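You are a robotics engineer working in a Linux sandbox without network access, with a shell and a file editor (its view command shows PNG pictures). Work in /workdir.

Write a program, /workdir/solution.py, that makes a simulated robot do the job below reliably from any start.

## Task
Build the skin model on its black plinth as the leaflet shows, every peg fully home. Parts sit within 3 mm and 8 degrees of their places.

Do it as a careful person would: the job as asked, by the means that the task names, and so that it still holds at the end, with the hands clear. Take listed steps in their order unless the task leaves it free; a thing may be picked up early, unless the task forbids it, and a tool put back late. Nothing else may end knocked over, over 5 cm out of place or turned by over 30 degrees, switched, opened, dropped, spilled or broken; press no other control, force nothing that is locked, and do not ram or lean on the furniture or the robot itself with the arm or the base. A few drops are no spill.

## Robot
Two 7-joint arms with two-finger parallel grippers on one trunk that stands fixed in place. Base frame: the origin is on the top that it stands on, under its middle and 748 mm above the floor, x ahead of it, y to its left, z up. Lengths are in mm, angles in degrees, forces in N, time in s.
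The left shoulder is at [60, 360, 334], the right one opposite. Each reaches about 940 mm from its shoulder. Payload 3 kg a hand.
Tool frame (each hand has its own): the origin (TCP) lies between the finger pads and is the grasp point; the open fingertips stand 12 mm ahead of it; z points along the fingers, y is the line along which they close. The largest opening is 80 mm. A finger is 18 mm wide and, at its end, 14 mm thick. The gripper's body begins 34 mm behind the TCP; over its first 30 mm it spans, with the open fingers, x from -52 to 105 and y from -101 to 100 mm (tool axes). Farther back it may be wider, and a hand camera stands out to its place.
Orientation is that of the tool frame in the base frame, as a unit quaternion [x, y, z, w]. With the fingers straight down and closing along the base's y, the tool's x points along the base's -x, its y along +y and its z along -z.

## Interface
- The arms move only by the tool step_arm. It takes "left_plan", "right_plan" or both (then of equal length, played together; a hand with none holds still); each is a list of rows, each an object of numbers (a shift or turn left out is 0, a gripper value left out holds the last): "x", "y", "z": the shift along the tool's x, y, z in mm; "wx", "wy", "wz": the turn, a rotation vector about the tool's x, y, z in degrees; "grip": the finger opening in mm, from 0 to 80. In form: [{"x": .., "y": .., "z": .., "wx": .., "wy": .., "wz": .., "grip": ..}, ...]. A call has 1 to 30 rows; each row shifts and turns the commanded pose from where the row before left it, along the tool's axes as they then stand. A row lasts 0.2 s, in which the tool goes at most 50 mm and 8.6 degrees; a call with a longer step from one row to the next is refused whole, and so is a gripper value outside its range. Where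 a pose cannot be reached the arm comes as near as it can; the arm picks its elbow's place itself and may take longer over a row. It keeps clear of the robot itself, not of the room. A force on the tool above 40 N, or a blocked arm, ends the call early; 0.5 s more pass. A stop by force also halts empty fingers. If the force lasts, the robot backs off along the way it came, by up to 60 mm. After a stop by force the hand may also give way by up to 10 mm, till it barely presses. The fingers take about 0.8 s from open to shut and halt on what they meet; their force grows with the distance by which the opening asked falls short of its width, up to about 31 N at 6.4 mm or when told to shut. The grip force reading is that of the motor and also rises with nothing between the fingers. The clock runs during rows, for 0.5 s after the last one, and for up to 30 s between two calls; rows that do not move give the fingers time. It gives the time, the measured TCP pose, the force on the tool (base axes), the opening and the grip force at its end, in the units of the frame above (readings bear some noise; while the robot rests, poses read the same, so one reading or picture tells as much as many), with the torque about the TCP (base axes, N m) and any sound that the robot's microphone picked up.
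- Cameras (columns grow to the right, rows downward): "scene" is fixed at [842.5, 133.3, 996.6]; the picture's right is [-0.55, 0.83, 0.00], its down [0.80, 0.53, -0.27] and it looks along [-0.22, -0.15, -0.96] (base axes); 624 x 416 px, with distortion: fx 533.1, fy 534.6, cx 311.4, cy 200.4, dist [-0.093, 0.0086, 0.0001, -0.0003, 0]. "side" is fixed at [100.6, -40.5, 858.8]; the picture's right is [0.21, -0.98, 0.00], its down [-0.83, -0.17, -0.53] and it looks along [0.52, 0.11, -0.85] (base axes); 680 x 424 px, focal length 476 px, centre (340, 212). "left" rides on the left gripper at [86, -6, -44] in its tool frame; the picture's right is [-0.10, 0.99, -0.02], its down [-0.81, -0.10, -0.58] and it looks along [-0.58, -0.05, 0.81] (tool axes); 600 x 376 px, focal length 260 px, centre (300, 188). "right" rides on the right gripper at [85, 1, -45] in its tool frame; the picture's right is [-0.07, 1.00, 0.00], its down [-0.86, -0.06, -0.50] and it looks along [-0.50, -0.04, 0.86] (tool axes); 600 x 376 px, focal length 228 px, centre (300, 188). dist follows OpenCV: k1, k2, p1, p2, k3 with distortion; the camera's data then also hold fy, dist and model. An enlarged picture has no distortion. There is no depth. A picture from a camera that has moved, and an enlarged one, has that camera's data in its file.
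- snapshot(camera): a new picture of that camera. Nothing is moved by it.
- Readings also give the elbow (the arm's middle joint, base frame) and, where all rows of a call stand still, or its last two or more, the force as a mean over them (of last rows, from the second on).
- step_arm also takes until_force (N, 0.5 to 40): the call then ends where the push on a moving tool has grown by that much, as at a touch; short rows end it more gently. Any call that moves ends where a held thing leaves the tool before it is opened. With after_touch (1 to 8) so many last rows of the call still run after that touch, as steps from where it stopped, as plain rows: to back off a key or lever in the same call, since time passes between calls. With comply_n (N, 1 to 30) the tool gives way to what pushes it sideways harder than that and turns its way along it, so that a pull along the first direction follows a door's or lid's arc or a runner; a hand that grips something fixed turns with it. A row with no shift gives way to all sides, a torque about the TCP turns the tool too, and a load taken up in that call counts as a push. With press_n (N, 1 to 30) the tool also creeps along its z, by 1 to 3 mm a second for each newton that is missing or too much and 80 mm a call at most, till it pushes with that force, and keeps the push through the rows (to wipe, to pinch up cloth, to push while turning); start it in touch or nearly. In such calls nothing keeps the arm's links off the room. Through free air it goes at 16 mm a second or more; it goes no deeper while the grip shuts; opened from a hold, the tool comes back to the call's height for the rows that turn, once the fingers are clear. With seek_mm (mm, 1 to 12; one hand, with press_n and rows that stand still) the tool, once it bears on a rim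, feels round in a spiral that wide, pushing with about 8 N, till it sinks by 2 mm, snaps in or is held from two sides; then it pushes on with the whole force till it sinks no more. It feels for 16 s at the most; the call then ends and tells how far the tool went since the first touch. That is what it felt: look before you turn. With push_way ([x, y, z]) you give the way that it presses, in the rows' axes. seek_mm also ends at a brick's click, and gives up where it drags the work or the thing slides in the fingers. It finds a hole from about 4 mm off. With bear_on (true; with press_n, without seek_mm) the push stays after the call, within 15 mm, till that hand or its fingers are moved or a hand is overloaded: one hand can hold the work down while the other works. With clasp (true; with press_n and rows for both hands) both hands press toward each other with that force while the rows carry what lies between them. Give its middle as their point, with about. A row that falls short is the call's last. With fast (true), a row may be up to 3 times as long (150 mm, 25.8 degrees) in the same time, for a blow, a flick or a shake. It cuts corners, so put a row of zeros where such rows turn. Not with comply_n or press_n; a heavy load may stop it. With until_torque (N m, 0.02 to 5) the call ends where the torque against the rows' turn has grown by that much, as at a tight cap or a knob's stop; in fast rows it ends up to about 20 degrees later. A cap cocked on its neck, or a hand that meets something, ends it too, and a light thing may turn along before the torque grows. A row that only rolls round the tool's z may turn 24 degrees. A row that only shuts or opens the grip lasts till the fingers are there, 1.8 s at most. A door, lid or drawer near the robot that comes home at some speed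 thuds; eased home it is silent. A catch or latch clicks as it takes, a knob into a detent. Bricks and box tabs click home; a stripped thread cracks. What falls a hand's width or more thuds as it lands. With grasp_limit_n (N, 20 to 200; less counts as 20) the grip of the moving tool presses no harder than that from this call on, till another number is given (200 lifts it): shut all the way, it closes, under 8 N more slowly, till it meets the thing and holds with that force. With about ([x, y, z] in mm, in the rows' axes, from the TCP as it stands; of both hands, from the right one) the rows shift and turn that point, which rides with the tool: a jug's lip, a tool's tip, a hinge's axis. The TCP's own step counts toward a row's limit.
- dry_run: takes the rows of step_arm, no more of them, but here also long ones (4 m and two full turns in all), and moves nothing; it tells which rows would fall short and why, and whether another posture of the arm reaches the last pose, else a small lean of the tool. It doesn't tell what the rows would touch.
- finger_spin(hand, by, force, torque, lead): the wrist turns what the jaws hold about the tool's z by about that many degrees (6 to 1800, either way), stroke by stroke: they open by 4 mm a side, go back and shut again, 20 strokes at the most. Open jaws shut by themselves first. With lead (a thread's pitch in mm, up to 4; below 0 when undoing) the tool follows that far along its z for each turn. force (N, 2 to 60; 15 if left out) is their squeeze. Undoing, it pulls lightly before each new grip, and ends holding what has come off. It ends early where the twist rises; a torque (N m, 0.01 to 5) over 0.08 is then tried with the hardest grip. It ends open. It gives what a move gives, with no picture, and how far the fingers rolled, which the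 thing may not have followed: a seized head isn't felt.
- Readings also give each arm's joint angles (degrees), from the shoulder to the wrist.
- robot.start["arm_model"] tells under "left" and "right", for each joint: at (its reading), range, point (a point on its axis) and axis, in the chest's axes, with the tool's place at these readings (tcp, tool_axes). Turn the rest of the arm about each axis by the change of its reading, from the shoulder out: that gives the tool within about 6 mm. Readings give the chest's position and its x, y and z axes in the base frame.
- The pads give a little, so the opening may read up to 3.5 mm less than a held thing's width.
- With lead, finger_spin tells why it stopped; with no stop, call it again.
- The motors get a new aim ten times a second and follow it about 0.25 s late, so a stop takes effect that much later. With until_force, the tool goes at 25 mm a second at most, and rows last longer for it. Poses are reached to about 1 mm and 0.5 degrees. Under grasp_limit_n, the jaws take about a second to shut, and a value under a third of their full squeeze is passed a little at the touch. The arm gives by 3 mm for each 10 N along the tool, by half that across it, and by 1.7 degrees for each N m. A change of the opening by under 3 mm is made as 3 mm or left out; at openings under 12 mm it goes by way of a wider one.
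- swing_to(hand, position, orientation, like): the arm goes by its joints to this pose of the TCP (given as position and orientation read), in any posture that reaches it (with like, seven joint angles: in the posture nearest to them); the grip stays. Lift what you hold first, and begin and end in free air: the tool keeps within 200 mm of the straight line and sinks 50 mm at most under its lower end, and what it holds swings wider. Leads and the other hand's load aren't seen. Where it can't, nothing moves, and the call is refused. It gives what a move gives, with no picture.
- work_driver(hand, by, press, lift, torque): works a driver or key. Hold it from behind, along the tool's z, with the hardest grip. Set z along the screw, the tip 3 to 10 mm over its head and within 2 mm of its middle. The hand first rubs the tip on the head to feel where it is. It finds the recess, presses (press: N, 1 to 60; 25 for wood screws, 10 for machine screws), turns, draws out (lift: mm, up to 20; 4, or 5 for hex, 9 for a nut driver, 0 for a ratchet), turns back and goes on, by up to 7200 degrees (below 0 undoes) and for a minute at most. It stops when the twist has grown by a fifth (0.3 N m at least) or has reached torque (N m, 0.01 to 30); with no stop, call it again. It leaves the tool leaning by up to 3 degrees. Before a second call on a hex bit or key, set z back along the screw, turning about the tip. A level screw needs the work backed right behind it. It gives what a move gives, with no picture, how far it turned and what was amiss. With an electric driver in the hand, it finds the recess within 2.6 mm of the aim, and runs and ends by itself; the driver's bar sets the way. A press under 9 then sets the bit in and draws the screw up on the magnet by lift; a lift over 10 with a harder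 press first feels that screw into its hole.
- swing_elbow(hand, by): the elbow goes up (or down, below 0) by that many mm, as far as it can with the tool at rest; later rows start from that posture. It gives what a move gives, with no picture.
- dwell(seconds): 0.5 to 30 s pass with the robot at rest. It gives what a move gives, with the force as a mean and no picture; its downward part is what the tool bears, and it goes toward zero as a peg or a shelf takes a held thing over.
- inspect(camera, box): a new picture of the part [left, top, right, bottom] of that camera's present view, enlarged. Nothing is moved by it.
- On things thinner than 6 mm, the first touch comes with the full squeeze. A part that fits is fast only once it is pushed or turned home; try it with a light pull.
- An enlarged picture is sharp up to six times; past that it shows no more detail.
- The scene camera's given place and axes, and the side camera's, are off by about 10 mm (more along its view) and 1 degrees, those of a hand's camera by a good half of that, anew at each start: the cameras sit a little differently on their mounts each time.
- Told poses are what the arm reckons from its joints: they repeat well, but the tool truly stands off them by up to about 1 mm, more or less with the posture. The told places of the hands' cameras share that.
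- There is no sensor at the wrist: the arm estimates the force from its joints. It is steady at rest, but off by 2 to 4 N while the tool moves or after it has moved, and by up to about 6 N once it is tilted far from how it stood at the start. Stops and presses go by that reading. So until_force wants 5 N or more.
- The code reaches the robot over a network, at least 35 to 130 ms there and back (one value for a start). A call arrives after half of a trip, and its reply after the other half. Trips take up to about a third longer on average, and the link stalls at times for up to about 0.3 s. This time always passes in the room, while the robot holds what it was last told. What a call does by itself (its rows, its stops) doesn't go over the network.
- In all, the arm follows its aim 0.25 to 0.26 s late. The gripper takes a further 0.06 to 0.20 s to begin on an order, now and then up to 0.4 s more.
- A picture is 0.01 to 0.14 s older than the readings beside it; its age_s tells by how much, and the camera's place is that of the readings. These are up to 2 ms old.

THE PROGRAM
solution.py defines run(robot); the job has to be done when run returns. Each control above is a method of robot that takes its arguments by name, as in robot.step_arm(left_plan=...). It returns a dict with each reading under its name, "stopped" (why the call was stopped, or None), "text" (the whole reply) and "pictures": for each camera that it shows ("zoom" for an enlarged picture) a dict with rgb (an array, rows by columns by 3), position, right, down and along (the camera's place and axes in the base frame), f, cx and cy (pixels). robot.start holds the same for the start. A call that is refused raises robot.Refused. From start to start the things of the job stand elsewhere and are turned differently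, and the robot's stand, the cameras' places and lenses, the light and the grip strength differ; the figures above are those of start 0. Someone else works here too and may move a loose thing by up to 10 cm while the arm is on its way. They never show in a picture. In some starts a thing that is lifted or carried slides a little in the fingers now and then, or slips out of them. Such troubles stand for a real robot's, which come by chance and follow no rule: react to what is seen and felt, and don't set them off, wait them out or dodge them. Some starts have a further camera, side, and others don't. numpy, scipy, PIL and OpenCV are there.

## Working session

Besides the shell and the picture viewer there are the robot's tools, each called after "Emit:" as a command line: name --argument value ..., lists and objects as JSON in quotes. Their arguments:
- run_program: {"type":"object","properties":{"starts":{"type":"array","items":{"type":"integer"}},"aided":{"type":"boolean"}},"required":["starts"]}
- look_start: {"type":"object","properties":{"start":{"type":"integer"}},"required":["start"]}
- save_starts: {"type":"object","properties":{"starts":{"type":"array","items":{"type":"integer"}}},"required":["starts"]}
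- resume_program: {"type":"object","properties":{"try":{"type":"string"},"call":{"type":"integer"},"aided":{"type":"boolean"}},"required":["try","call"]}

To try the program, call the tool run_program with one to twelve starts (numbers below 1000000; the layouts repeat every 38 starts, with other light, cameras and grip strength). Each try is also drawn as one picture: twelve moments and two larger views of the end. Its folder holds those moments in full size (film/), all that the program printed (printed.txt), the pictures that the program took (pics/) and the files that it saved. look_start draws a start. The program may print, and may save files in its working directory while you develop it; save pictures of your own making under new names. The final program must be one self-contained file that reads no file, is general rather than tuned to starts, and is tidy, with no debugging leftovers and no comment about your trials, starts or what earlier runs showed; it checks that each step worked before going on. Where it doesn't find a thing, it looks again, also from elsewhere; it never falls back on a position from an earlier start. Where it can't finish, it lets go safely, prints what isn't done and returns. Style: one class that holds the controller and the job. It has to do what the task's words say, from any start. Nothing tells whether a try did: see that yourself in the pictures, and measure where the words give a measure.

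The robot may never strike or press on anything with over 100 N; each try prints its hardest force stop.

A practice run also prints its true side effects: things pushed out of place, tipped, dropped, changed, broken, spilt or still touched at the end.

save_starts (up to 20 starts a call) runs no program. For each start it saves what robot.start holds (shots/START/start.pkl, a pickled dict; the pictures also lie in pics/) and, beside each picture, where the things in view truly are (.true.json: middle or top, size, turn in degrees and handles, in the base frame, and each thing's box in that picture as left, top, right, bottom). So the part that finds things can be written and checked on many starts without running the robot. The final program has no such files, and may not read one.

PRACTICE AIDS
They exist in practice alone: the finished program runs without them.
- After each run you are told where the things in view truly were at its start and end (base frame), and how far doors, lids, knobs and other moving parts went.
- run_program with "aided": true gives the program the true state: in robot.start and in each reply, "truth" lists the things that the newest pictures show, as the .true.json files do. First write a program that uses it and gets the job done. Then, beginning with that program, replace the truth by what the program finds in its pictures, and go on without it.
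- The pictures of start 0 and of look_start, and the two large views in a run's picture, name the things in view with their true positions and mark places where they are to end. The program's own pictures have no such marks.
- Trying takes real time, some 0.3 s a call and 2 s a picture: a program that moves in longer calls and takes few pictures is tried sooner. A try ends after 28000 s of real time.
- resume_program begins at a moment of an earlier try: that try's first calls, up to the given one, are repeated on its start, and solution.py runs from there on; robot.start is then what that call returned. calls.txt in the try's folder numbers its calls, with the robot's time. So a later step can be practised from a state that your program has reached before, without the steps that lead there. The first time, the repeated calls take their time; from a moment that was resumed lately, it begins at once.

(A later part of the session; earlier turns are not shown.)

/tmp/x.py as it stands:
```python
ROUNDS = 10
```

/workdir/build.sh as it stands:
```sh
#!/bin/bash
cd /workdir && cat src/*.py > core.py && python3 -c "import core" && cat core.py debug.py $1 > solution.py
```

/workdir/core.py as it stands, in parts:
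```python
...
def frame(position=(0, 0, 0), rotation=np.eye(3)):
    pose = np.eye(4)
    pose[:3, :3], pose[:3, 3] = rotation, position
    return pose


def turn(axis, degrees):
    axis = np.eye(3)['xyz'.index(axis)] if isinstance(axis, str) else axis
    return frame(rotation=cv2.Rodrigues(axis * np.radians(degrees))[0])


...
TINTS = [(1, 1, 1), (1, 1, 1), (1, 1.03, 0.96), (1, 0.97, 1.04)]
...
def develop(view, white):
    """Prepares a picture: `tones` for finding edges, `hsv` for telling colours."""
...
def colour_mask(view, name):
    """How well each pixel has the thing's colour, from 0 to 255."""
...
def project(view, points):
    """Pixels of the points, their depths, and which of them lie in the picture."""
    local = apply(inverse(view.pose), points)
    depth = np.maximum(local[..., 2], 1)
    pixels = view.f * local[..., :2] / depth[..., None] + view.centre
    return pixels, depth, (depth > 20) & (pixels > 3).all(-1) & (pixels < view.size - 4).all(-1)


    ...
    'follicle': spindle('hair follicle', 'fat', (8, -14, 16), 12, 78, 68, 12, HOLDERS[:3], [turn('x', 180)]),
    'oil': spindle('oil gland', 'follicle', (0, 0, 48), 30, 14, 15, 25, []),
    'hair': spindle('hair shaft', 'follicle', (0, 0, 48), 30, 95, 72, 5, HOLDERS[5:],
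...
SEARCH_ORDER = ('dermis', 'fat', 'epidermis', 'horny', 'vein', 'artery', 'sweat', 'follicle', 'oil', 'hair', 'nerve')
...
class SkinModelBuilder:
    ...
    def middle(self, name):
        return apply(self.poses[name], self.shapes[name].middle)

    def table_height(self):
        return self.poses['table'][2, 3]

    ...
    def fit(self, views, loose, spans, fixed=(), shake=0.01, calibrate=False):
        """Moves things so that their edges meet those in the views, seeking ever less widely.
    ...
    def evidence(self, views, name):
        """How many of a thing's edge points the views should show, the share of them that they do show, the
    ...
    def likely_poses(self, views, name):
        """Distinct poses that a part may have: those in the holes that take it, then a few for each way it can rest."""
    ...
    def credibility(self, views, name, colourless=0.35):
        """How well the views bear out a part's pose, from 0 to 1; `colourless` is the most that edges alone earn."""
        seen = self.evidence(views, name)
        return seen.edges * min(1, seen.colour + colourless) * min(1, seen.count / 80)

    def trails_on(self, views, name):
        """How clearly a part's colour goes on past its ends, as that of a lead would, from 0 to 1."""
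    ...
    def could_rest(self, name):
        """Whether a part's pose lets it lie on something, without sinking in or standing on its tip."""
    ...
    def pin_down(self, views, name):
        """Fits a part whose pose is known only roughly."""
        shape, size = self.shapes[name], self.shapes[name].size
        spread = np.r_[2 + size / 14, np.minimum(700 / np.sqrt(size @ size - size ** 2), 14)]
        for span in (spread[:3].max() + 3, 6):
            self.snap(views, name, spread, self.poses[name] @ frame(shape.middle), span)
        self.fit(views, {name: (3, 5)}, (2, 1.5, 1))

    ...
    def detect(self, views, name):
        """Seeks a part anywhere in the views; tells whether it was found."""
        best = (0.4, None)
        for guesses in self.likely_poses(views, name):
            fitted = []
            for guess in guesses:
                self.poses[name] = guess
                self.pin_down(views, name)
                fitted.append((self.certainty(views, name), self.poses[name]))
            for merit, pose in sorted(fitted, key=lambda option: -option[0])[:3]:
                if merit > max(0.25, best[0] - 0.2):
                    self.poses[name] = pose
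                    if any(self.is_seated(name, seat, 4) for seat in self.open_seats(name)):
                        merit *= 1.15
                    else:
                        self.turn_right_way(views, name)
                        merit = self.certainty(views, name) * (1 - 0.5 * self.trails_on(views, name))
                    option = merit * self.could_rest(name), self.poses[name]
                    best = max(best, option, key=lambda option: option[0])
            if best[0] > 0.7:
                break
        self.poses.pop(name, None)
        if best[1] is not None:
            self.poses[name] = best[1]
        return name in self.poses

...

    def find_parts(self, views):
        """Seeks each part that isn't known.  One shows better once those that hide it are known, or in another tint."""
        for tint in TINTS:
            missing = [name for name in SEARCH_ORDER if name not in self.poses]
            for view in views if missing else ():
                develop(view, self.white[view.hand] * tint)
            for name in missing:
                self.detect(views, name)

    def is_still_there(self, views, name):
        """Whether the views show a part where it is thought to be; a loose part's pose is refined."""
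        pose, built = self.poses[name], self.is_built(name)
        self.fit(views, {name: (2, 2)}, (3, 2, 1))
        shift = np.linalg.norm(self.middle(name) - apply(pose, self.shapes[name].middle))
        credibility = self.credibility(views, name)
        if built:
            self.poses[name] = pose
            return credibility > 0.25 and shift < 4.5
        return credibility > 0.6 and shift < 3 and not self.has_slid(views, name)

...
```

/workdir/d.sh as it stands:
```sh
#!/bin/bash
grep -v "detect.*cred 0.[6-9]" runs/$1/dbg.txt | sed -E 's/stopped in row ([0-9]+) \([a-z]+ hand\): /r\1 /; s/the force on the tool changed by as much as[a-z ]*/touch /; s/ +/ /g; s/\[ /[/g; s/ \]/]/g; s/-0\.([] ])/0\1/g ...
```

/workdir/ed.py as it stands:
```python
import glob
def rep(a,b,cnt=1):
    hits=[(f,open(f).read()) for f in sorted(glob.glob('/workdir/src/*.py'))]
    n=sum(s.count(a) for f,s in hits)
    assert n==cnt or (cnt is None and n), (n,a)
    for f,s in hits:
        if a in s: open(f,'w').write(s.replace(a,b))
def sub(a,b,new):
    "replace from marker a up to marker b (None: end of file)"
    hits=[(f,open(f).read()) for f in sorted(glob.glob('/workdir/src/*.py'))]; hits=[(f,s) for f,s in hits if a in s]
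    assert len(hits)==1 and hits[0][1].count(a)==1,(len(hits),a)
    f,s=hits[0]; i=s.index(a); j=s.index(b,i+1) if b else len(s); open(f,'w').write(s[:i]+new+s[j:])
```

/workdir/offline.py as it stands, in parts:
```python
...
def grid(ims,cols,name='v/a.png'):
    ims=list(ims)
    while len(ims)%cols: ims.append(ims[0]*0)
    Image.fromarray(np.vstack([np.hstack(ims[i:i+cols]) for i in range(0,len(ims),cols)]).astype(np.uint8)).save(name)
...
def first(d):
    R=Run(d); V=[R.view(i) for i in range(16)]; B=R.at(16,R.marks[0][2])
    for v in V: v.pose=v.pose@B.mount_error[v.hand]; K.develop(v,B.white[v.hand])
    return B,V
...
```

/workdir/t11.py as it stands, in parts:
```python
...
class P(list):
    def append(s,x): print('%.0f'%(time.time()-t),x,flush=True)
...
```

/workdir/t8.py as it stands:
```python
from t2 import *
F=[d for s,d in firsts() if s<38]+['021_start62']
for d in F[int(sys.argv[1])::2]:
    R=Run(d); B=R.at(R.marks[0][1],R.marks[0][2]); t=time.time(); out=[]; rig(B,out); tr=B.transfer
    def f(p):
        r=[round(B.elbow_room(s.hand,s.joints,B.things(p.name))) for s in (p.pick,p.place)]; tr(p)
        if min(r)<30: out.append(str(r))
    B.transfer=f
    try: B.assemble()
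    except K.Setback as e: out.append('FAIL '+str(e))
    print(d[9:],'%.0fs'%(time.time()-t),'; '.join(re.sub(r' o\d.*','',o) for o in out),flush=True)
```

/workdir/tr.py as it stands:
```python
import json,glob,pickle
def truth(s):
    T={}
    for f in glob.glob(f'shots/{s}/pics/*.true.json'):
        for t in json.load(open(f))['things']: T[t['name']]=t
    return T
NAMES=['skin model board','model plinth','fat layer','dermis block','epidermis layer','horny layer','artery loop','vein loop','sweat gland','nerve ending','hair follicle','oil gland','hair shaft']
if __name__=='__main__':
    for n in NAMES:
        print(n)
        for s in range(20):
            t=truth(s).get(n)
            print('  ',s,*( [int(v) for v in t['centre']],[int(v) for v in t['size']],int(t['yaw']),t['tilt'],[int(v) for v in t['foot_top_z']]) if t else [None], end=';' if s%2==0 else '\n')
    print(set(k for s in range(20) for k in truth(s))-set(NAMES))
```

```bash
cd /workdir; grep "detect" runs/027_start34/dbg.txt | cut -c1-100; cat > a.py <<'E'
from offline import *
B,V=first('027_start34'); n='oil'; old=B.poses.pop(n); print(B.table_height(),B.scale)
for G in B.likely_poses(V,n):
    print('--')
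    for g in G:
        B.poses[n]=g; a=B.middle(n).round(); B.pin_down(V,n); p=B.poses[n]; c=B.credibility(V,n); e=B.evidence(V,n); t=B.trails_on(V,n); r=B.could_rest(n)
        print(a,g[:3,2].round(1),B.middle(n).round(),p[:3,2].round(1),'cred %.2f (e %.2f c %.2f) trail %.2f'%(c,e.edges,e.colour,t),r)
B.poses[n]=K.frame((562,340,B.table_height())); B.fit(V,{n:(2,2)},(3,2,1)); print(B.middle(n),B.poses[n][:3,2],B.evidence(V,n))
ims=[]
for v in V[:8]:
    p,_,ok=K.project(v,B.middle(n))
    if ok:
        f=lambda im:cv2.resize(cv2.getRectSubPix(im,(60,60),tuple(map(float,p))),None,fx=4,fy=4,interpolation=cv2.INTER_CUBIC)
        ims.append(np.vstack([f(v.rgb),f(np.dstack([K.colour_mask(v,n)]*3))]))
grid(ims,len(ims))
E
python3 a.py
```

```text
  78   52 #16    detect dermis [ 477.3 -385.3   27.6] up 1.00 cred 0.82
  98   52 #16    detect fat [ 509.5 -270.8   20.2] up 1.00 cred 0.74
 109   52 #16    detect epidermis [382.9 -76.4  13. ] up 0.99 cred 0.80
 120   52 #16    detect horny [467.1 -21.8  10.9] up 1.00 cred 0.81
 168   52 #16    detect vein [616.4 350.7  28. ] up 1.00 cred 0.54
 200   52 #16    detect artery [648.6 186.4  35.3] up 1.00 cred 0.63
 210   52 #16    detect sweat [627.5 280.5  42.3] up 1.00 cred 0.74
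 225   52 #16    detect follicle [492.7 230.7  39.2] up 1.00 cred 0.70
 235   52 #16    detect oil [561.8 339.7   3.1] up 0.05 cred 0.49
 288   52 #16    detect hair [457.  148.1  47.7] up 1.00 cred 0.81
 369   52 #16    detect nerve [681.4 119.8  23.2] up 1.00 cred 0.66
 947  510 #117    detect oil [562.4 339.6   2.6] up 0.01 cred 0.45
1212  701 #157    detect epidermis [385.6 -82.4  13.1] up 0.99 cred 0.84
1214  701 #157    detect oil [541.9 345.4   2. ] up 1.00 cred 0.76
-5.626254652026653 0.9376071561767351
--
--
[562. 341.   3.] [-0.3  0.3  0.9] [562. 340.   2.] [-0. -0.  1.] cred 0.74 (e 0.75 c 0.64) trail 0.00 True
--
[561. 341.   4.] [-1.  0.  0.] [562. 339.   3.] [-0.9  0.3  0.1] cred 0.46 (e 0.46 c 0.66) trail 0.08 True
[562. 340.   3.] [-0.8  0.5  0.2] [562. 340.   3.] [-0.8  0.6  0.1] cred 0.47 (e 0.47 c 0.66) trail 0.00 True
[561.72 339.65   2.04] [-0.   -0.01  1.  ] namespace(count=1267, edges=np.float64(0.7508626047844275), colour=np.float64(0.6371917938394938), ends=np.float64(0.7648790074097176))
```

View /workdir/v/a.png

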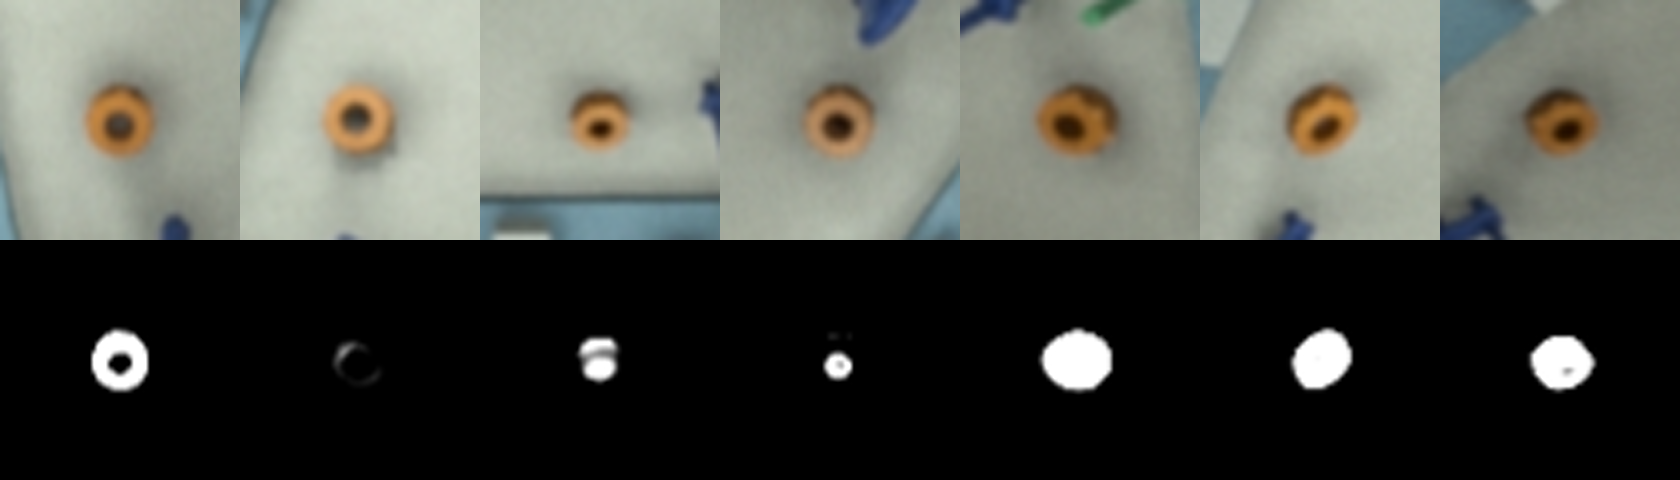

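```bash
cd /workdir; cat > a.py <<'E'
from offline import *
B,V=first('027_start34'); n='oil'
for seed in range(8):
    B.rng=np.random.default_rng(seed); B.poses.pop(n,None); G=list(B.likely_poses(V,n))[1]; B.rng=np.random.default_rng(seed); B.detect(V,n)
    print([round(g[2,2],2) for g in G],B.poses[n][2,2].round(2),round(B.credibility(V,n),2))
E
python3 a.py; sed -n 195,237p src/10_geometry.py; python3 - <<'E'
import glob,re,collections
C=collections.defaultdict(collections.Counter)
for f in sorted(glob.glob('/workdir/runs/0[12]*/dbg.txt')):
    if f<'/workdir/runs/018': continue
    for b in open(f).read().split('PLAN ')[1:]:
        k=b.split()[0]; b=b.split('survey')[0]
        if 'meas' in b: C[k][(b.count('feel'),'does not go home' in b)]+=1
for k,v in C.items(): print(k,dict(v))
E
```

```text
[np.float64(0.8)] 0.65 0.55
[np.float64(0.74), np.float64(0.86)] 1.0 0.75
[np.float64(0.78)] 1.0 0.74
[np.float64(0.77)] 0.65 0.55
[np.float64(0.82)] 1.0 0.75
[np.float64(0.79)] 1.0 0.75
[np.float64(0.86), np.float64(0.92)] 1.0 0.75
[np.float64(0.77)] 0.66 0.53
def screened(shape, pose, points, eye, margin):
    """Which of the points the shape, grown by the margin, hides from the eye."""
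    hidden = np.zeros(len(points), bool)
    points, eye = apply(inverse(pose), points), apply(inverse(pose), eye)
    rays, lengths = unit(eye - points), np.linalg.norm(eye - points, axis=1) - 30
    sides = (np.array([shape.low - 2 - margin, shape.high + 2 + margin])[:, None] - points) / (rays + 1e-12)
    near = np.maximum(sides.min(0).max(1), 0) < np.minimum(sides.max(0).min(1), lengths)
    if near.any():
        enter, leave = crossing(shape, points[near], rays[near], margin)
        hidden[near] = (enter < np.minimum(leave, lengths[near, None])).any(1)
    return hidden


# The kit at its nominal size.  x runs along the model, its front is at -y, z is up from each foot.
PLINTH_PLACE = np.array([0, -40, 0])    # on the board, as are the holders
HOLDERS = [(180, 10, 14), (240, 10, 14), (300, 10, 14), (200, -70, 14), (280, -70, 14), (200, 90, 36)]
NERVE_OUTLINE = np.array([(17, 3), (23, 3), (29.5, 3), (32, 4.7), (35.5, 6.5), (39.5, 7.8), (43.5, 8.3), (48, 7.9),
                          (53, 6.3), (56.5, 4.3), (59, 1.5)])
SHAPES = {
    'board': solid([slab(660, 300, -8)], 12),
    'holders': solid([slab(44, 26, z, x, y) for x, y, z in HOLDERS] + [lathe((0, 5), (6, 5), (7, 4), x=280, y=90)], 5,
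                     [(x, 10, 14, 4.3) for x in (180, 240, 300)] + [(200, 90, 36, 3.2)]
                     + [(x, -70, 14, 4.3) for x in (190, 210, 270, 290)]),
    'plinth': solid([slab(270, 90, 18), stud(-85, 12, 18), stud(60, 12, 18)], 6),
    'fat': solid([slab(240, 58, 28), stud(-90, 15, 28), stud(50, 15, 28)], 4,
                 [(x, -14, 28, 4.2) for x in (-105, -85, -55, -35, 8, 55, 98)] + [(x, 12, 0, 4.2) for x in (-85, 60)]),
    'dermis': solid([slab(240, 28, 60), stud(-60, 0, 60), stud(95, 0, 60)], 4, [(x, 0, 0, 4.2) for x in (-90, 50)]),
    'epidermis': solid([slab(240, 28, 16), stud(-100, 0, 16), stud(-10, 0, 16)], 4,
                       [(x, 0, 0, 4.2) for x in (-60, 95)]),
    'horny': solid([slab(160, 28, 12), lathe((11, 9), (14.5, 9), (16.3, 5.5), (17, 1), x=55)], 4,
                   [(x, 0, 0, 4.2) for x in (-60, 30)]),
    'vein': solid(vessel_loop(), 2),
    'nerve': solid([peg(), lathe((12, 7), (15, 7)), lathe((14, 3), (31, 3)), lathe(*NERVE_OUTLINE[2:])], 2),
    'sweat': solid([peg(), lathe((12, 7), (15, 7)), lathe((14, 3), (83.8, 3)),
                    lathe((16, 5.5), (20, 8.3), (25, 10), (29, 10.2), (34, 9), (38, 7.3), (40, 5))], 2),
    'follicle': solid([peg(), lathe((12, 6), (17, 10), (20, 10.9), (24, 11.4), (35, 8.4)), lathe((34, 8.4), (48, 8.3)),
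                       lathe((47, 6), (77, 6), (78, 5.2))], 2, [(0, 0, 78, 3.9)]),
    'oil': solid([lathe((0, 11.7), (1, 12.5), (13, 12.5), (14, 11.7))], 2, [(0, 0, 14, 6.4)]),
    'hair': solid([lathe((0, 1.5), (1.5, 2.5), (80, 2.5), (95, 1.2))], 2),
}
SHAPES['artery'] = SHAPES['vein']
LEAFLET = solid([np.vstack([box((-195, 0), (-220, 220), (0,)), box((-195, -150), (-220, 220), (266,))])], 8)
TABLE = solid([slab(3000, 3000, -60)], 3000)
fat->plinth {(0, False): 45, (1, False): 1, (2, True): 1}
vein->fat {(0, False): 44, (1, False): 1}
artery->fat {(0, False): 40, (2, False): 1, (1, False): 4}
nerve->fat {(0, False): 45}
sweat->fat {(0, False): 44, (1, False): 1}
follicle->fat {(0, False): 44, (1, False): 1}
oil->follicle {(1, False): 12, (0, False): 31, (2, False): 1, (2, True): 1}
hair->follicle {(0, False): 43, (1, False): 1, (2, False): 1}
dermis->fat {(0, False): 40, (1, False): 3, (2, False): 1}
epidermis->dermis {(0, False): 35, (1, False): 10}
horny->epidermis {(0, False): 45}
epidermis->table {(0, False): 2}
```

```bash
cd /workdir; cat > a.py <<'E'
from ed import *
rep("(0, 0, 48), 30, 14, 15, 25, []),","(0, 0, 48), 30, 14, 15, 25, [], [turn('x', 90), turn('y', 90)]),")
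sub("    def find_parts(self, views):","    def is_still_there(",'''    def find_parts(self, views):
        """Seeks each part that isn't known.  One shows better once those that hide it are known, or in another tint."""
        doubtful = [name for name in SEARCH_ORDER if name not in self.poses]
        for tint in TINTS:
            for view in views if doubtful else ():
                develop(view, self.white[view.hand] * tint)
            doubtful = [name for name in doubtful if self.detect(views, name) < 0.55]

''')
rep('''        """Seeks a part anywhere in the views; tells whether it was found."""
        best = (0.4, None)
''','''        """Seeks a part, or a better pose for it, anywhere in the views; tells how surely it was found."""
        best = (max(self.credibility(views, name), 0.4), self.poses[name]) if name in self.poses else (0.4, None)
''')
rep('''            self.poses[name] = best[1]
        return name in self.poses''','''            self.poses[name] = best[1]
        return best[0] * (name in self.poses)''')
E
python3 a.py; ./build.sh; cp core.py solution.py; awk 'length>120' core.py; cat > a.py <<'E'
from offline import *
B,V=first('027_start34'); n='oil'
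for seed in range(8):
    B.rng=np.random.default_rng(seed); B.poses.pop(n,None); r=B.detect(V,n)
    print(r,B.poses[n][2,2].round(2),round(B.credibility(V,n),2))
E
python3 a.py; grep -n "def squared" -A14 src/10_geometry.py; grep -h "detect oil" runs/0[12]*/dbg.txt | grep -v "up 1.00\|up 0.99"; grep -h "#16 *detect" runs/02*/dbg.txt | awk '$NF<0.6{print $5,$NF}' | sort | tr '\n' ';'
```

```text
0.7772781939800956 -1.0 0.78
0.7462067346852139 1.0 0.75
0.747654512638003 1.0 0.75
0.7798152737341916 -1.0 0.78
0.7470155945342442 1.0 0.75
0.7801548116675753 -1.0 0.78
0.7517383879899419 1.0 0.75
0.7447135514932796 1.0 0.74
60:def squared(pose, middle, up=(0, 0, 1)):
61-    """The pose turned about the point `middle` of its own until one of its axes lies along `up`."""
62-    local = up @ pose[:3, :3]
63-    axis = np.eye(3)[abs(local).argmax()] * np.sign(local)
64-    return pose @ frame(middle, Rotation.align_vectors([local], [axis])[0].as_matrix()) @ frame(-middle)
65-
66-
67-def fingers_down(yaw, pitch=0):
68-    return turn('z', yaw) @ turn('y', 180 + pitch)
69-
70-
71-def between(a, b, pace, long_way=False):
72-    """Poses after a, up to b, at most `pace` mm and 7 degrees apart.  They turn about the vertical
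73-    either way round, and lean over by the shortest way."""
74-    _, _, z, w = Rotation.from_rotvec(rotation_between(a, b)).as_quat()
 249  133 #32    detect oil NONE
 399  209 #48    detect oil NONE
 332  180 #37    detect oil NONE
 489  259 #53    detect oil NONE
1157  648 #143    detect oil [481.1 209.6  13.8] up 0.03 cred 0.74
1671 1017 #231    detect oil [476.5 210.3  13.3] up -0.00 cred 0.65
 221   55 #16    detect oil [354.5 326.8   4.4] up 0.93 cred 0.76
 106  628 #16    detect oil NONE
 182  628 #16    detect oil NONE
 392   53 #16    detect oil [354.8 326.8   5. ] up 0.94 cred 0.75
 110  721 #16    detect oil NONE
 220  721 #16    detect oil NONE
 328  721 #16    detect oil NONE
 432  721 #16    detect oil NONE
 568  798 #32    detect oil NONE
 640  798 #32    detect oil NONE
 710  798 #32    detect oil NONE
 780  798 #32    detect oil NONE
 934  880 #49    detect oil NONE
1021  880 #49    detect oil NONE
1110  880 #49    detect oil NONE
1191  880 #49    detect oil NONE
1340  953 #65    detect oil NONE
1396  953 #65    detect oil NONE
1464  953 #65    detect oil NONE
1527  953 #65    detect oil NONE
2516 1043 #82    detect oil NONE
2603 1043 #82    detect oil NONE
2688 1043 #82    detect oil NONE
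2769 1043 #82    detect oil NONE
2904 1114 #98    detect oil NONE
2988 1114 #98    detect oil NONE
3064 1114 #98    detect oil NONE
3129 1114 #98    detect oil NONE
3354 1218 #116    detect oil NONE
3442 1218 #116    detect oil NONE
3519 1218 #116    detect oil NONE
3585 1218 #116    detect oil NONE
3737 1300 #133    detect oil NONE
3818 1300 #133    detect oil NONE
3900 1300 #133    detect oil NONE
3973 1300 #133    detect oil NONE
4127 1378 #149    detect oil NONE
4228 1378 #149    detect oil NONE
4326 1378 #149    detect oil NONE
4422 1378 #149    detect oil NONE
4662 1453 #165    detect oil NONE
4760 1453 #165    detect oil NONE
4842 1453 #165    detect oil NONE
4926 1453 #165    detect oil NONE
5085 1532 #181    detect oil NONE
5164 1532 #181    detect oil NONE
5250 1532 #181    detect oil NONE
5335 1532 #181    detect oil NONE
5574 1609 #197    detect oil NONE
5666 1609 #197    detect oil NONE
5761 1609 #197    detect oil NONE
5836 1609 #197    detect oil NONE
5999 1686 #213    detect oil NONE
6090 1686 #213    detect oil NONE
6193 1686 #213    detect oil NONE
6272 1686 #213    detect oil NONE
6504 1763 #229    detect oil NONE
6592 1763 #229    detect oil NONE
6686 1763 #229    detect oil NONE
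6764 1763 #229    detect oil NONE
6920 1839 #245    detect oil NONE
7016 1839 #245    detect oil NONE
7102 1839 #245    detect oil NONE
7179 1839 #245    detect oil NONE
7404 1913 #261    detect oil NONE
7490 1913 #261    detect oil NONE
7580 1913 #261    detect oil NONE
7663 1913 #261    detect oil NONE
7824 1989 #277    detect oil NONE
7901 1989 #277    detect oil NONE
7980 1989 #277    detect oil NONE
8053 1989 #277    detect oil NONE
8232 2069 #294    detect oil NONE
8332 2069 #294    detect oil NONE
8407 2069 #294    detect oil NONE
8470 2069 #294    detect oil NONE
8597 2144 #310    detect oil NONE
8698 2144 #310    detect oil NONE
8797 2144 #310    detect oil NONE
8888 2144 #310    detect oil NONE
9105 2218 #326    detect oil NONE
9208 2218 #326    detect oil NONE
9308 2218 #326    detect oil NONE
9402 2218 #326    detect oil NONE
9557 2289 #342    detect oil NONE
9639 2289 #342    detect oil NONE
9713 2289 #342    detect oil NONE
9766 2289 #342    detect oil NONE
10744 2378 #359    detect oil NONE
10824 2378 #359    detect oil NONE
10910 2378 #359    detect oil NONE
10976 2378 #359    detect oil NONE
11125 2455 #375    detect oil NONE
11208 2455 #375    detect oil NONE
11288 2455 #375    detect oil NONE
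11364 2455 #375    detect oil NONE
11529 2548 #394    detect oil NONE
11617 2548 #394    detect oil NONE
11708 2548 #394    detect oil NONE
11793 2548 #394    detect oil NONE
11944 2623 #410    detect oil NONE
12036 2623 #410    detect oil NONE
12133 2623 #410    detect oil NONE
12220 2623 #410    detect oil NONE
12442 2698 #426    detect oil NONE
12545 2698 #426    detect oil NONE
12643 2698 #426    detect oil NONE
12743 2698 #426    detect oil NONE
12913 2774 #442    detect oil NONE
13002 2774 #442    detect oil NONE
13086 2774 #442    detect oil NONE
13159 2774 #442    detect oil NONE
13389 2850 #458    detect oil NONE
13482 2850 #458    detect oil NONE
13582 2850 #458    detect oil NONE
13666 2850 #458    detect oil NONE
13818 2925 #474    detect oil NONE
13887 2925 #474    detect oil NONE
13963 2925 #474    detect oil NONE
14039 2925 #474    detect oil NONE
14191 3004 #491    detect oil NONE
14272 3004 #491    detect oil NONE
14352 3004 #491    detect oil NONE
14432 3004 #491    detect oil NONE
14576 3077 #507    detect oil NONE
14668 3077 #507    detect oil NONE
14760 3077 #507    detect oil NONE
14836 3077 #507    detect oil NONE
15014 3161 #524    detect oil NONE
15108 3161 #524    detect oil NONE
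15197 3161 #524    detect oil NONE
15280 3161 #524    detect oil NONE
15428 3237 #540    detect oil NONE
15522 3237 #540    detect oil NONE
15611 3237 #540    detect oil NONE
15684 3237 #540    detect oil NONE
15840 3320 #557    detect oil NONE
15915 3320 #557    detect oil NONE
15990 3320 #557    detect oil NONE
16065 3320 #557    detect oil NONE
16219 3397 #573    detect oil NONE
16311 3397 #573    detect oil NONE
16392 3397 #573    detect oil NONE
16479 3397 #573    detect oil NONE
16722 3474 #589    detect oil NONE
16819 3474 #589    detect oil NONE
16917 3474 #589    detect oil NONE
17002 3474 #589    detect oil NONE
17171 3547 #605    detect oil NONE
17264 3547 #605    detect oil NONE
17355 3547 #605    detect oil NONE
17439 3547 #605    detect oil NONE
17677 3624 #621    detect oil NONE
17767 3624 #621    detect oil NONE
17869 3624 #621    detect oil NONE
17957 3624 #621    detect oil NONE
18113 3702 #637    detect oil NONE
18201 3702 #637    detect oil NONE
18302 3702 #637    detect oil NONE
18382 3702 #637    detect oil NONE
18557 3782 #654    detect oil NONE
18647 3782 #654    detect oil NONE
18745 3782 #654    detect oil NONE
18822 3782 #654    detect oil NONE
18965 3858 #670    detect oil NONE
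19051 3858 #670    detect oil NONE
19136 3858 #670    detect oil NONE
19208 3858 #670    detect oil NONE
19369 3942 #687    detect oil NONE
19451 3942 #687    detect oil NONE
19535 3942 #687    detect oil NONE
19612 3942 #687    detect oil NONE
19757 4018 #703    detect oil NONE
19833 4018 #703    detect oil NONE
19913 4018 #703    detect oil NONE
19996 4018 #703    detect oil NONE
20241 4096 #719    detect oil NONE
20344 4096 #719    detect oil NONE
20453 4096 #719    detect oil NONE
20542 4096 #719    detect oil NONE
20691 4167 #735    detect oil NONE
20777 4167 #735    detect oil NONE
20854 4167 #735    detect oil NONE
20917 4167 #735    detect oil NONE
21083 4250 #752    detect oil NONE
21171 4250 #752    detect oil NONE
21249 4250 #752    detect oil NONE
21330 4250 #752    detect oil NONE
21485 4326 #768    detect oil NONE
21579 4326 #768    detect oil NONE
21662 4326 #768    detect oil NONE
21739 4326 #768    detect oil NONE
21992 4398 #784    detect oil NONE
22082 4398 #784    detect oil NONE
22174 4398 #784    detect oil NONE
22250 4398 #784    detect oil NONE
22396 4473 #800    detect oil NONE
22476 4473 #800    detect oil NONE
22523 4473 #800    detect oil NONE
22573 4473 #800    detect oil NONE
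22736 4562 #818    detect oil NONE
22831 4562 #818    detect oil NONE
22926 4562 #818    detect oil NONE
23017 4562 #818    detect oil NONE
23169 4636 #834    detect oil NONE
23263 4636 #834    detect oil NONE
23357 4636 #834    detect oil NONE
23439 4636 #834    detect oil NONE
 235   52 #16    detect oil [561.8 339.7   3.1] up 0.05 cred 0.49
 947  510 #117    detect oil [562.4 339.6   2.6] up 0.01 cred 0.45
artery 0.59;oil 0.49;vein 0.42;vein 0.54;vein 0.59;
```

```bash
cd /workdir; cat > a.py <<'E'
from ed import *
rep("25, [], [turn('x', 90), turn('y', 90)]),","25, [],\n                   [turn(axis, angle) for axis in 'xy' for angle in (90, -90)]),")
E
python3 a.py; ./build.sh /tmp/x.py; awk 'length>120' core.py; cp -r src /tmp/src_v28
nohup python3 t8.py 0 > /tmp/o0 2>&1 &
nohup python3 t8.py 1 > /tmp/o1 2>&1 &
```

```text
(no output)
```

Emit:
run_program --starts '[35,36,37,66,67,70]'

```text
start 35: the program ran to its end; ended at 701 s after 522 calls; force stops 0; side effects: none; picture: runs/028_start35/film.png
truly, at the start (base frame, mm): fat layer middle [518.0, -321.0, 18.0], turned 13.0 degrees; dermis block middle [512.0, -178.0, 33.0], turned 157.0 degrees; epidermis layer middle [362.0, -36.0, 12.0], turned -87.0 degrees; horny layer middle [450.0, 7.0, 9.0], turned -110.0 degrees; artery loop middle [636.0, 240.0, 35.0], turned 37.0 degrees; vein loop middle [647.0, 159.0, 35.0], turned 55.0 degrees; sweat gland middle [408.0, 266.0, 41.0], turned 34.0 degrees; nerve ending middle [655.0, 80.0, 29.0], turned -42.0 degrees; hair follicle middle [596.0, 145.0, 38.0], turned 104.0 degrees; oil gland middle [413.0, 311.0, 7.0], turned 152.0 degrees; hair shaft middle [432.0, 193.0, 48.0], turned 86.0 degrees; red lead middle [521.0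, 545.0, -5.0]; red plug middle [450.0, 598.0, -1.0], turned 34.0 degrees; blue plug middle [412.0, 609.0, -1.0], turned 167.0 degrees; model plinth middle [546.0, -10.0, 13.0], turned 86.0 degrees; red plug middle [478.0, 664.0, -1.0], turned -136.0 degrees
truly, at the end (base frame, mm): fat layer middle [546.0, -9.0, 35.0], turned 86.0 degrees; dermis block middle [532.0, -8.0, 78.0], turned 86.0 degrees; epidermis layer middle [532.0, -8.0, 115.0], turned 87.0 degrees; horny layer middle [530.0, -47.0, 127.0], turned 87.0 degrees; artery loop middle [554.0, -102.0, 68.0], turned 86.0 degrees; vein loop middle [557.0, -54.0, 68.0], turned 86.0 degrees; sweat gland middle [564.0, 43.0, 74.0], turned -15.0 degrees; nerve ending middle [566.0, 85.0, 62.0], turned -65.0 degrees; hair follicle middle [561.0, -2.0, 71.0], turned 95.0 degrees; oil gland middle [561.0, -3.0, 87.0], turned 171.0 degrees; hair shaft middle [561.0, -2.0, 126.0], turned 108.0 degrees; yellow lead middle [431.0, -524.0, -5.0]; blue plug middle [412.0, 609.0, -1.0], turned 167.0 degrees; red plug middle [450.0, 598.0, -1.0], turned 34.0 degrees; yellow plug middle [353.0, -608.0, -1.0], turned 147.0 degrees; blue lead middle [306.0, 569.0, -5.0]
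truly, parts that move: teal mailer left inner wall turns from 90 (shut) to 0 (open) degrees: 0 at the start, 0 to 0 on the way, 0 at the end
The skin model is built.

start 36: the program ran to its end; ended at 869 s after 590 calls; force stops 0; side effects: none; picture: runs/028_start36/film.png
truly, at the start (base frame, mm): fat layer middle [610.0, -397.0, 15.0], turned 83.0 degrees; dermis block middle [534.0, -212.0, 33.0], turned 5.0 degrees; epidermis layer middle [438.0, -22.0, 12.0], turned -98.0 degrees; horny layer middle [496.0, -40.0, 8.0], turned -89.0 degrees; artery loop middle [662.0, 185.0, 35.0], turned -42.0 degrees; vein loop middle [470.0, 247.0, 35.0], turned -3.0 degrees; sweat gland middle [526.0, 151.0, 43.0], turned -83.0 degrees; nerve ending middle [482.0, 182.0, 29.0], turned -118.0 degrees; hair follicle middle [579.0, 265.0, 38.0], turned -118.0 degrees; oil gland middle [662.0, 289.0, 7.0], turned -91.0 degrees; hair shaft middle [425.0, 174.0, 47.0], turned 168.0 degrees; model plinth middle [580.0, -24.0, 13.0], turned 91.0 degrees; skin model board middle [540.0, -25.0, 14.0], turned 91.0 degrees; skin model leaflet middle [243.0, 27.0, 125.0], turned 100.0 degrees
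truly, at the end (base frame, mm): fat layer middle [580.0, -24.0, 35.0], turned 91.0 degrees; dermis block middle [565.0, -25.0, 78.0], turned 91.0 degrees; epidermis layer middle [566.0, -25.0, 116.0], turned 91.0 degrees; horny layer middle [566.0, -64.0, 128.0], turned 91.0 degrees; artery loop middle [596.0, -117.0, 68.0], turned -88.0 degrees; vein loop middle [595.0, -68.0, 68.0], turned -88.0 degrees; sweat gland middle [592.0, 29.0, 74.0], turned -68.0 degrees; nerve ending middle [591.0, 72.0, 62.0], turned -87.0 degrees; hair follicle middle [594.0, -16.0, 71.0], turned -164.0 degrees; oil gland middle [594.0, -16.0, 87.0], turned -142.0 degrees; hair shaft middle [594.0, -16.0, 127.0], turned 112.0 degrees; red lead middle [429.0, 530.0, -5.0]; black plug middle [405.0, -626.0, -1.0], turned 22.0 degrees; black lead middle [332.0, -560.0, -5.0]; blue plug middle [362.0, 622.0, -1.0], turned -170.0 degrees; blue lead middle [325.0, 518.0, -5.0]
Looking again, as the horny layer is no longer where it was.
The skin model is built.

start 37: the program ran to its end; ended at 933 s after 620 calls; force stops 0; side effects: none; picture: runs/028_start37/film.png
truly, at the start (base frame, mm): fat layer middle [460.0, -253.0, 20.0], turned 109.0 degrees; dermis block middle [460.0, -101.0, 37.0], turned -31.0 degrees; epidermis layer middle [330.0, 123.0, 16.0], turned -86.0 degrees; horny layer middle [393.0, 165.0, 13.0], turned -95.0 degrees; artery loop middle [498.0, 302.0, 38.0], turned 155.0 degrees; vein loop middle [596.0, 356.0, 38.0], turned 85.0 degrees; sweat gland middle [582.0, 299.0, 44.0], turned 139.0 degrees; nerve ending middle [572.0, 8.0, 32.0], turned -1.0 degrees; hair follicle middle [438.0, 466.0, 34.0], turned -128.0 degrees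; oil gland middle [362.0, 465.0, 4.0], turned -71.0 degrees; hair shaft middle [369.0, 289.0, 49.0], turned -19.0 degrees; model plinth middle [503.0, 88.0, 17.0], turned 90.0 degrees; skin model board middle [466.0, 88.0, 18.0], turned 90.0 degrees; red lead middle [365.0, 606.0, 1.0]; blue lead middle [285.0, 606.0, 1.0]; red plug middle [387.0, 712.0, 5.0], turned -53.0 degrees
truly, at the end (base frame, mm): fat layer middle [503.0, 88.0, 38.0], turned 90.0 degrees; dermis block middle [490.0, 88.0, 79.0], turned 90.0 degrees; epidermis layer middle [490.0, 88.0, 114.0], turned 90.0 degrees; horny layer middle [490.0, 50.0, 126.0], turned 90.0 degrees; artery loop middle [515.0, 0.0, 69.0], turned 90.0 degrees; vein loop middle [516.0, 46.0, 69.0], turned 90.0 degrees; sweat gland middle [517.0, 139.0, 76.0], turned 104.0 degrees; nerve ending middle [517.0, 178.0, 64.0], turned 3.0 degrees; hair follicle middle [517.0, 95.0, 73.0], turned 152.0 degrees; oil gland middle [516.0, 95.0, 88.0], turned -72.0 degrees; hair shaft middle [517.0, 95.0, 125.0], turned 6.0 degrees; yellow plug middle [386.0, -578.0, 5.0], turned -110.0 degrees; yellow plug middle [381.0, -502.0, 4.0], turned 108.0 degrees; black lead middle [359.0, -481.0, 4.0]; red lead middle [365.0, 606.0, 1.0]; black plug middle [495.0, -537.0, 4.0], turned 87.0 degrees
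Looking again, as the nerve ending does not lie at the fingers.
The skin model is built.

start 66: the program ran to its end; ended at 1313 s after 699 calls; force stops 0; side effects: none; picture: runs/028_start66/film.png
truly, at the start (base frame, mm): fat layer middle [528.0, -353.0, 25.0], turned 44.0 degrees; dermis block middle [477.0, -212.0, 41.0], turned 180.0 degrees; epidermis layer middle [451.0, -9.0, 19.0], turned -84.0 degrees; horny layer middle [343.0, 117.0, 7.0], turned -101.0 degrees; artery loop middle [543.0, 221.0, 42.0], turned 95.0 degrees; vein loop middle [543.0, 163.0, 42.0], turned -83.0 degrees; sweat gland middle [569.0, 184.0, 49.0], turned -23.0 degrees; nerve ending middle [490.0, 206.0, 36.0], turned 82.0 degrees; hair follicle middle [421.0, 322.0, 38.0], turned -58.0 degrees; oil gland middle [355.0, 274.0, 6.0], turned -120.0 degrees; hair shaft middle [432.0, 185.0, 55.0], turned -129.0 degrees; model plinth middle [544.0, -23.0, 20.0], turned 85.0 degrees; skin model board middle [504.0, -20.0, 21.0], turned 85.0 degrees; red lead middle [416.0, 494.0, 2.0]; red plug middle [488.0, 570.0, 6.0], turned -35.0 degrees; blue lead middle [359.0, 548.0, 2.0]
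truly, at the end (base frame, mm): fat layer middle [544.0, -24.0, 43.0], turned 85.0 degrees; dermis block middle [530.0, -22.0, 86.0], turned 85.0 degrees; epidermis layer middle [530.0, -23.0, 124.0], turned 85.0 degrees; horny layer middle [526.0, -62.0, 137.0], turned 85.0 degrees; artery loop middle [550.0, -118.0, 76.0], turned 85.0 degrees; vein loop middle [554.0, -69.0, 76.0], turned -95.0 degrees; sweat gland middle [563.0, 30.0, 82.0], turned -40.0 degrees; nerve ending middle [566.0, 73.0, 70.0], turned 51.0 degrees; hair follicle middle [559.0, -17.0, 79.0], turned -141.0 degrees; oil gland middle [559.0, -17.0, 95.0], turned 147.0 degrees; hair shaft middle [558.0, -17.0, 136.0], turned -133.0 degrees; yellow plug middle [406.0, -596.0, 6.0], turned 179.0 degrees; blue lead middle [359.0, 548.0, 2.0]; red lead middle [416.0, 494.0, 2.0]; red plug middle [430.0, 611.0, 6.0], turned -150.0 degrees; yellow lead middle [358.0, -501.0, 2.0]
The skin model is built.

start 67: the program ran to its end; ended at 1034 s after 708 calls; force stops 0; side effects: none; picture: runs/028_start67/film.png
truly, at the start (base frame, mm): fat layer middle [628.0, -263.0, 22.0], turned 24.0 degrees; dermis block middle [561.0, -151.0, 37.0], turned 169.0 degrees; epidermis layer middle [398.0, 53.0, 15.0], turned -99.0 degrees; horny layer middle [496.0, 31.0, 13.0], turned -76.0 degrees; artery loop middle [680.0, -54.0, 39.0], turned 173.0 degrees; vein loop middle [547.0, 403.0, 31.0], turned -72.0 degrees; sweat gland middle [565.0, 223.0, 45.0], turned 86.0 degrees; nerve ending middle [660.0, 180.0, 33.0], turned 5.0 degrees; hair follicle middle [391.0, 298.0, 34.0], turned -178.0 degrees; oil gland middle [459.0, 416.0, 4.0], turned -101.0 degrees; hair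 shaft middle [470.0, 215.0, 50.0], turned 35.0 degrees; model plinth middle [588.0, 53.0, 17.0], turned 91.0 degrees; skin model board middle [550.0, 53.0, 18.0], turned 91.0 degrees; red lead middle [436.0, 568.0, 0.0]
truly, at the end (base frame, mm): fat layer middle [589.0, 53.0, 39.0], turned 91.0 degrees; dermis block middle [575.0, 53.0, 81.0], turned 91.0 degrees; epidermis layer middle [575.0, 53.0, 117.0], turned 91.0 degrees; horny layer middle [576.0, 16.0, 129.0], turned 91.0 degrees; artery loop middle [604.0, -37.0, 71.0], turned 91.0 degrees; vein loop middle [603.0, 11.0, 71.0], turned -89.0 degrees; sweat gland middle [601.0, 105.0, 77.0], turned 62.0 degrees; nerve ending middle [600.0, 146.0, 65.0], turned -3.0 degrees; hair follicle middle [601.0, 61.0, 74.0], turned 105.0 degrees; oil gland middle [601.0, 61.0, 89.0], turned -9.0 degrees; hair shaft middle [602.0, 60.0, 128.0], turned 21.0 degrees; black plug middle [429.0, -551.0, 4.0], turned -20.0 degrees; red lead middle [436.0, 568.0, 0.0]; black plug middle [318.0, -520.0, 4.0], turned 141.0 degrees; yellow plug middle [507.0, -560.0, 4.0], turned -46.0 degrees; black lead middle [402.0, -440.0, 0.0]
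Looking again, as the oil gland slipped out of the fingers.
Looking again, as there is no way to carry the oil gland.
The skin model is built.

start 70: the program ran to its end; ended at 830 s after 625 calls; force stops 1, the hardest at 40 N; side effects: none; picture: runs/028_start70/film.png
truly, at the start (base frame, mm): fat layer middle [575.0, -365.0, 18.0], turned -48.0 degrees; dermis block middle [533.0, -209.0, 33.0], turned 5.0 degrees; epidermis layer middle [349.0, -143.0, 4.0], turned -89.0 degrees; horny layer middle [450.0, 12.0, 9.0], turned 75.0 degrees; artery loop middle [590.0, 269.0, 35.0], turned -165.0 degrees; vein loop middle [641.0, -8.0, 35.0], turned -79.0 degrees; sweat gland middle [575.0, 158.0, 43.0], turned 138.0 degrees; nerve ending middle [613.0, 159.0, 29.0], turned 135.0 degrees; hair follicle middle [539.0, 333.0, 31.0], turned 6.0 degrees; oil gland middle [490.0, 340.0, 0.0], turned 9.0 degrees; hair shaft middle [400.0, 130.0, 47.0], turned 165.0 degrees; model plinth middle [557.0, -47.0, 13.0], turned 93.0 degrees; skin model board middle [518.0, -49.0, 14.0], turned 93.0 degrees; red lead middle [386.0, 463.0, -4.0]; skin model leaflet middle [198.0, -73.0, 125.0], turned 98.0 degrees
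truly, at the end (base frame, mm): fat layer middle [557.0, -46.0, 35.0], turned 93.0 degrees; dermis block middle [543.0, -47.0, 78.0], turned 93.0 degrees; epidermis layer middle [543.0, -47.0, 115.0], turned 93.0 degrees; horny layer middle [545.0, -85.0, 127.0], turned 93.0 degrees; artery loop middle [576.0, -138.0, 68.0], turned 92.0 degrees; vein loop middle [573.0, -89.0, 68.0], turned -87.0 degrees; sweat gland middle [568.0, 7.0, 74.0], turned 120.0 degrees; nerve ending middle [566.0, 49.0, 62.0], turned 113.0 degrees; hair follicle middle [571.0, -38.0, 71.0], turned -58.0 degrees; oil gland middle [571.0, -39.0, 87.0], turned -44.0 degrees; hair shaft middle [571.0, -39.0, 126.0], turned 130.0 degrees; red plug middle [402.0, 569.0, -1.0], turned -51.0 degrees; red plug middle [358.0, 567.0, -1.0], turned -40.0 degrees; red lead middle [386.0, 463.0, -4.0]; yellow lead middle [463.0, -592.0, -4.0]; blue plug middle [316.0, 589.0, -1.0], turned -149.0 degrees
Looking again, as the horny layer is no longer where it was.
The skin model is built.
```

```bash
cd /workdir; cat /tmp/o0 /tmp/o1 | grep "FAIL\|PUSH\|Error" | cut -c1-250; wc -l /tmp/o0 /tmp/o1; ./d.sh 028_start70 | grep -B12 -A8 "above\|40 N\|too" | head -60; echo; ./d.sh 028_start67 | grep -B12 -A14 "no way to carry"
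```

```text
0 655s PUSH epidermis l [ -1. 128.] off0 z13; epidermis l c7.8 x47 z18 p25; horny r c1.2 x0 z14 p0
22 116s PUSH horny l [-41. 158.] off0 z8; horny l c9.8 x-17 z17 p25
25 124s vein lR c3.6 x0 z35 p90; PUSH horny l [ -7. 203.] off0 z10; vein l c7.6 x0 z53 p45; [30, 24]
28 842s epidermis l c0.4 x0 z16 p0; PUSH horny l [ 2. 39.] off0 z2; oil l c2.2 x0 z15 p0; PUSH horny l [15. -3.] off32 z5; PUSH horny r [ 19. 202.] off0 z2
  16 /tmp/o0
  16 /tmp/o1
  32 total
#0 survey
#16 surveyed; missing [] next 'fat'
#16 PLAN epidermis->table r c6.2 x-10 z30 p12 o24/24 [348.4 -142.8 4.4]
#17 close [.2 .1 -.2 1.4 .1 0] .92
#19 close [-.1 -.1 -.1 -.4 0 0] .92
#19 stop right r6 the force on the tool passed its limit at 40 [348.8 -133 22.5] [.2 -1 .2]
#20 grasp 6.0 7.6 ev .90 220
#20 stop right r12 touch [382.1 -463 23.2] [.2 -.1 2.6]
#21 close [.5 -.1 .3 -.4 .1 .1] .89
#21 PLAN horny->table l c1.9 x-17 z14 p0 o43/43 [449.7 11.5 8.5]
#22 close [.1 -.5 0 -.3 .1 -.1] .97
#24 close [-.1 -.3 -.4 -1.1 .1 0] .95
#25 grasp 26.4 27.2 ev .89 118
#25 stop left r10 touch [439 356.1 9.8] [1.7 -.3 .1]

#121 close [.3 -.1 -.3 -.7 -1.7 0] .66
#122 grasp 22.3 23.7 ev .69 104
#122 route refused
#122 route refused
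#122 route refused
#122 route refused
#122 route refused
#122 route refused
#122 route refused
#122 route refused
#122 route refused
#122 route refused
#122 SETBACK there is no way to carry the oil gland
#122 stop left r10 touch [481.6 389 15.6] [-1.7 .5 -1.2]
#122 survey
#138 surveyed; missing [] next 'oil'
#138 PLAN oil->follicle l c8.2 x-3 z14 p45 o40/32 [483.9 381.1 9.4]
#139 close [.1 .2 .4 -.1 -.9 0] .62
#141 close [.1 -.1 -.1 -.2 -.5 0] .63
#142 grasp 22.6 23.7 ev .65 104
#142 route refused
#142 route refused
#142 route refused
#142 route refused
#142 route refused
#142 watch [508.4 -96.3 211.4] gap 22.6
#144 meas [-.1 0 -1.1 -.1 1.7 .4] seat [-.5 .4 43 -1.2 1.8 .7] .67
```

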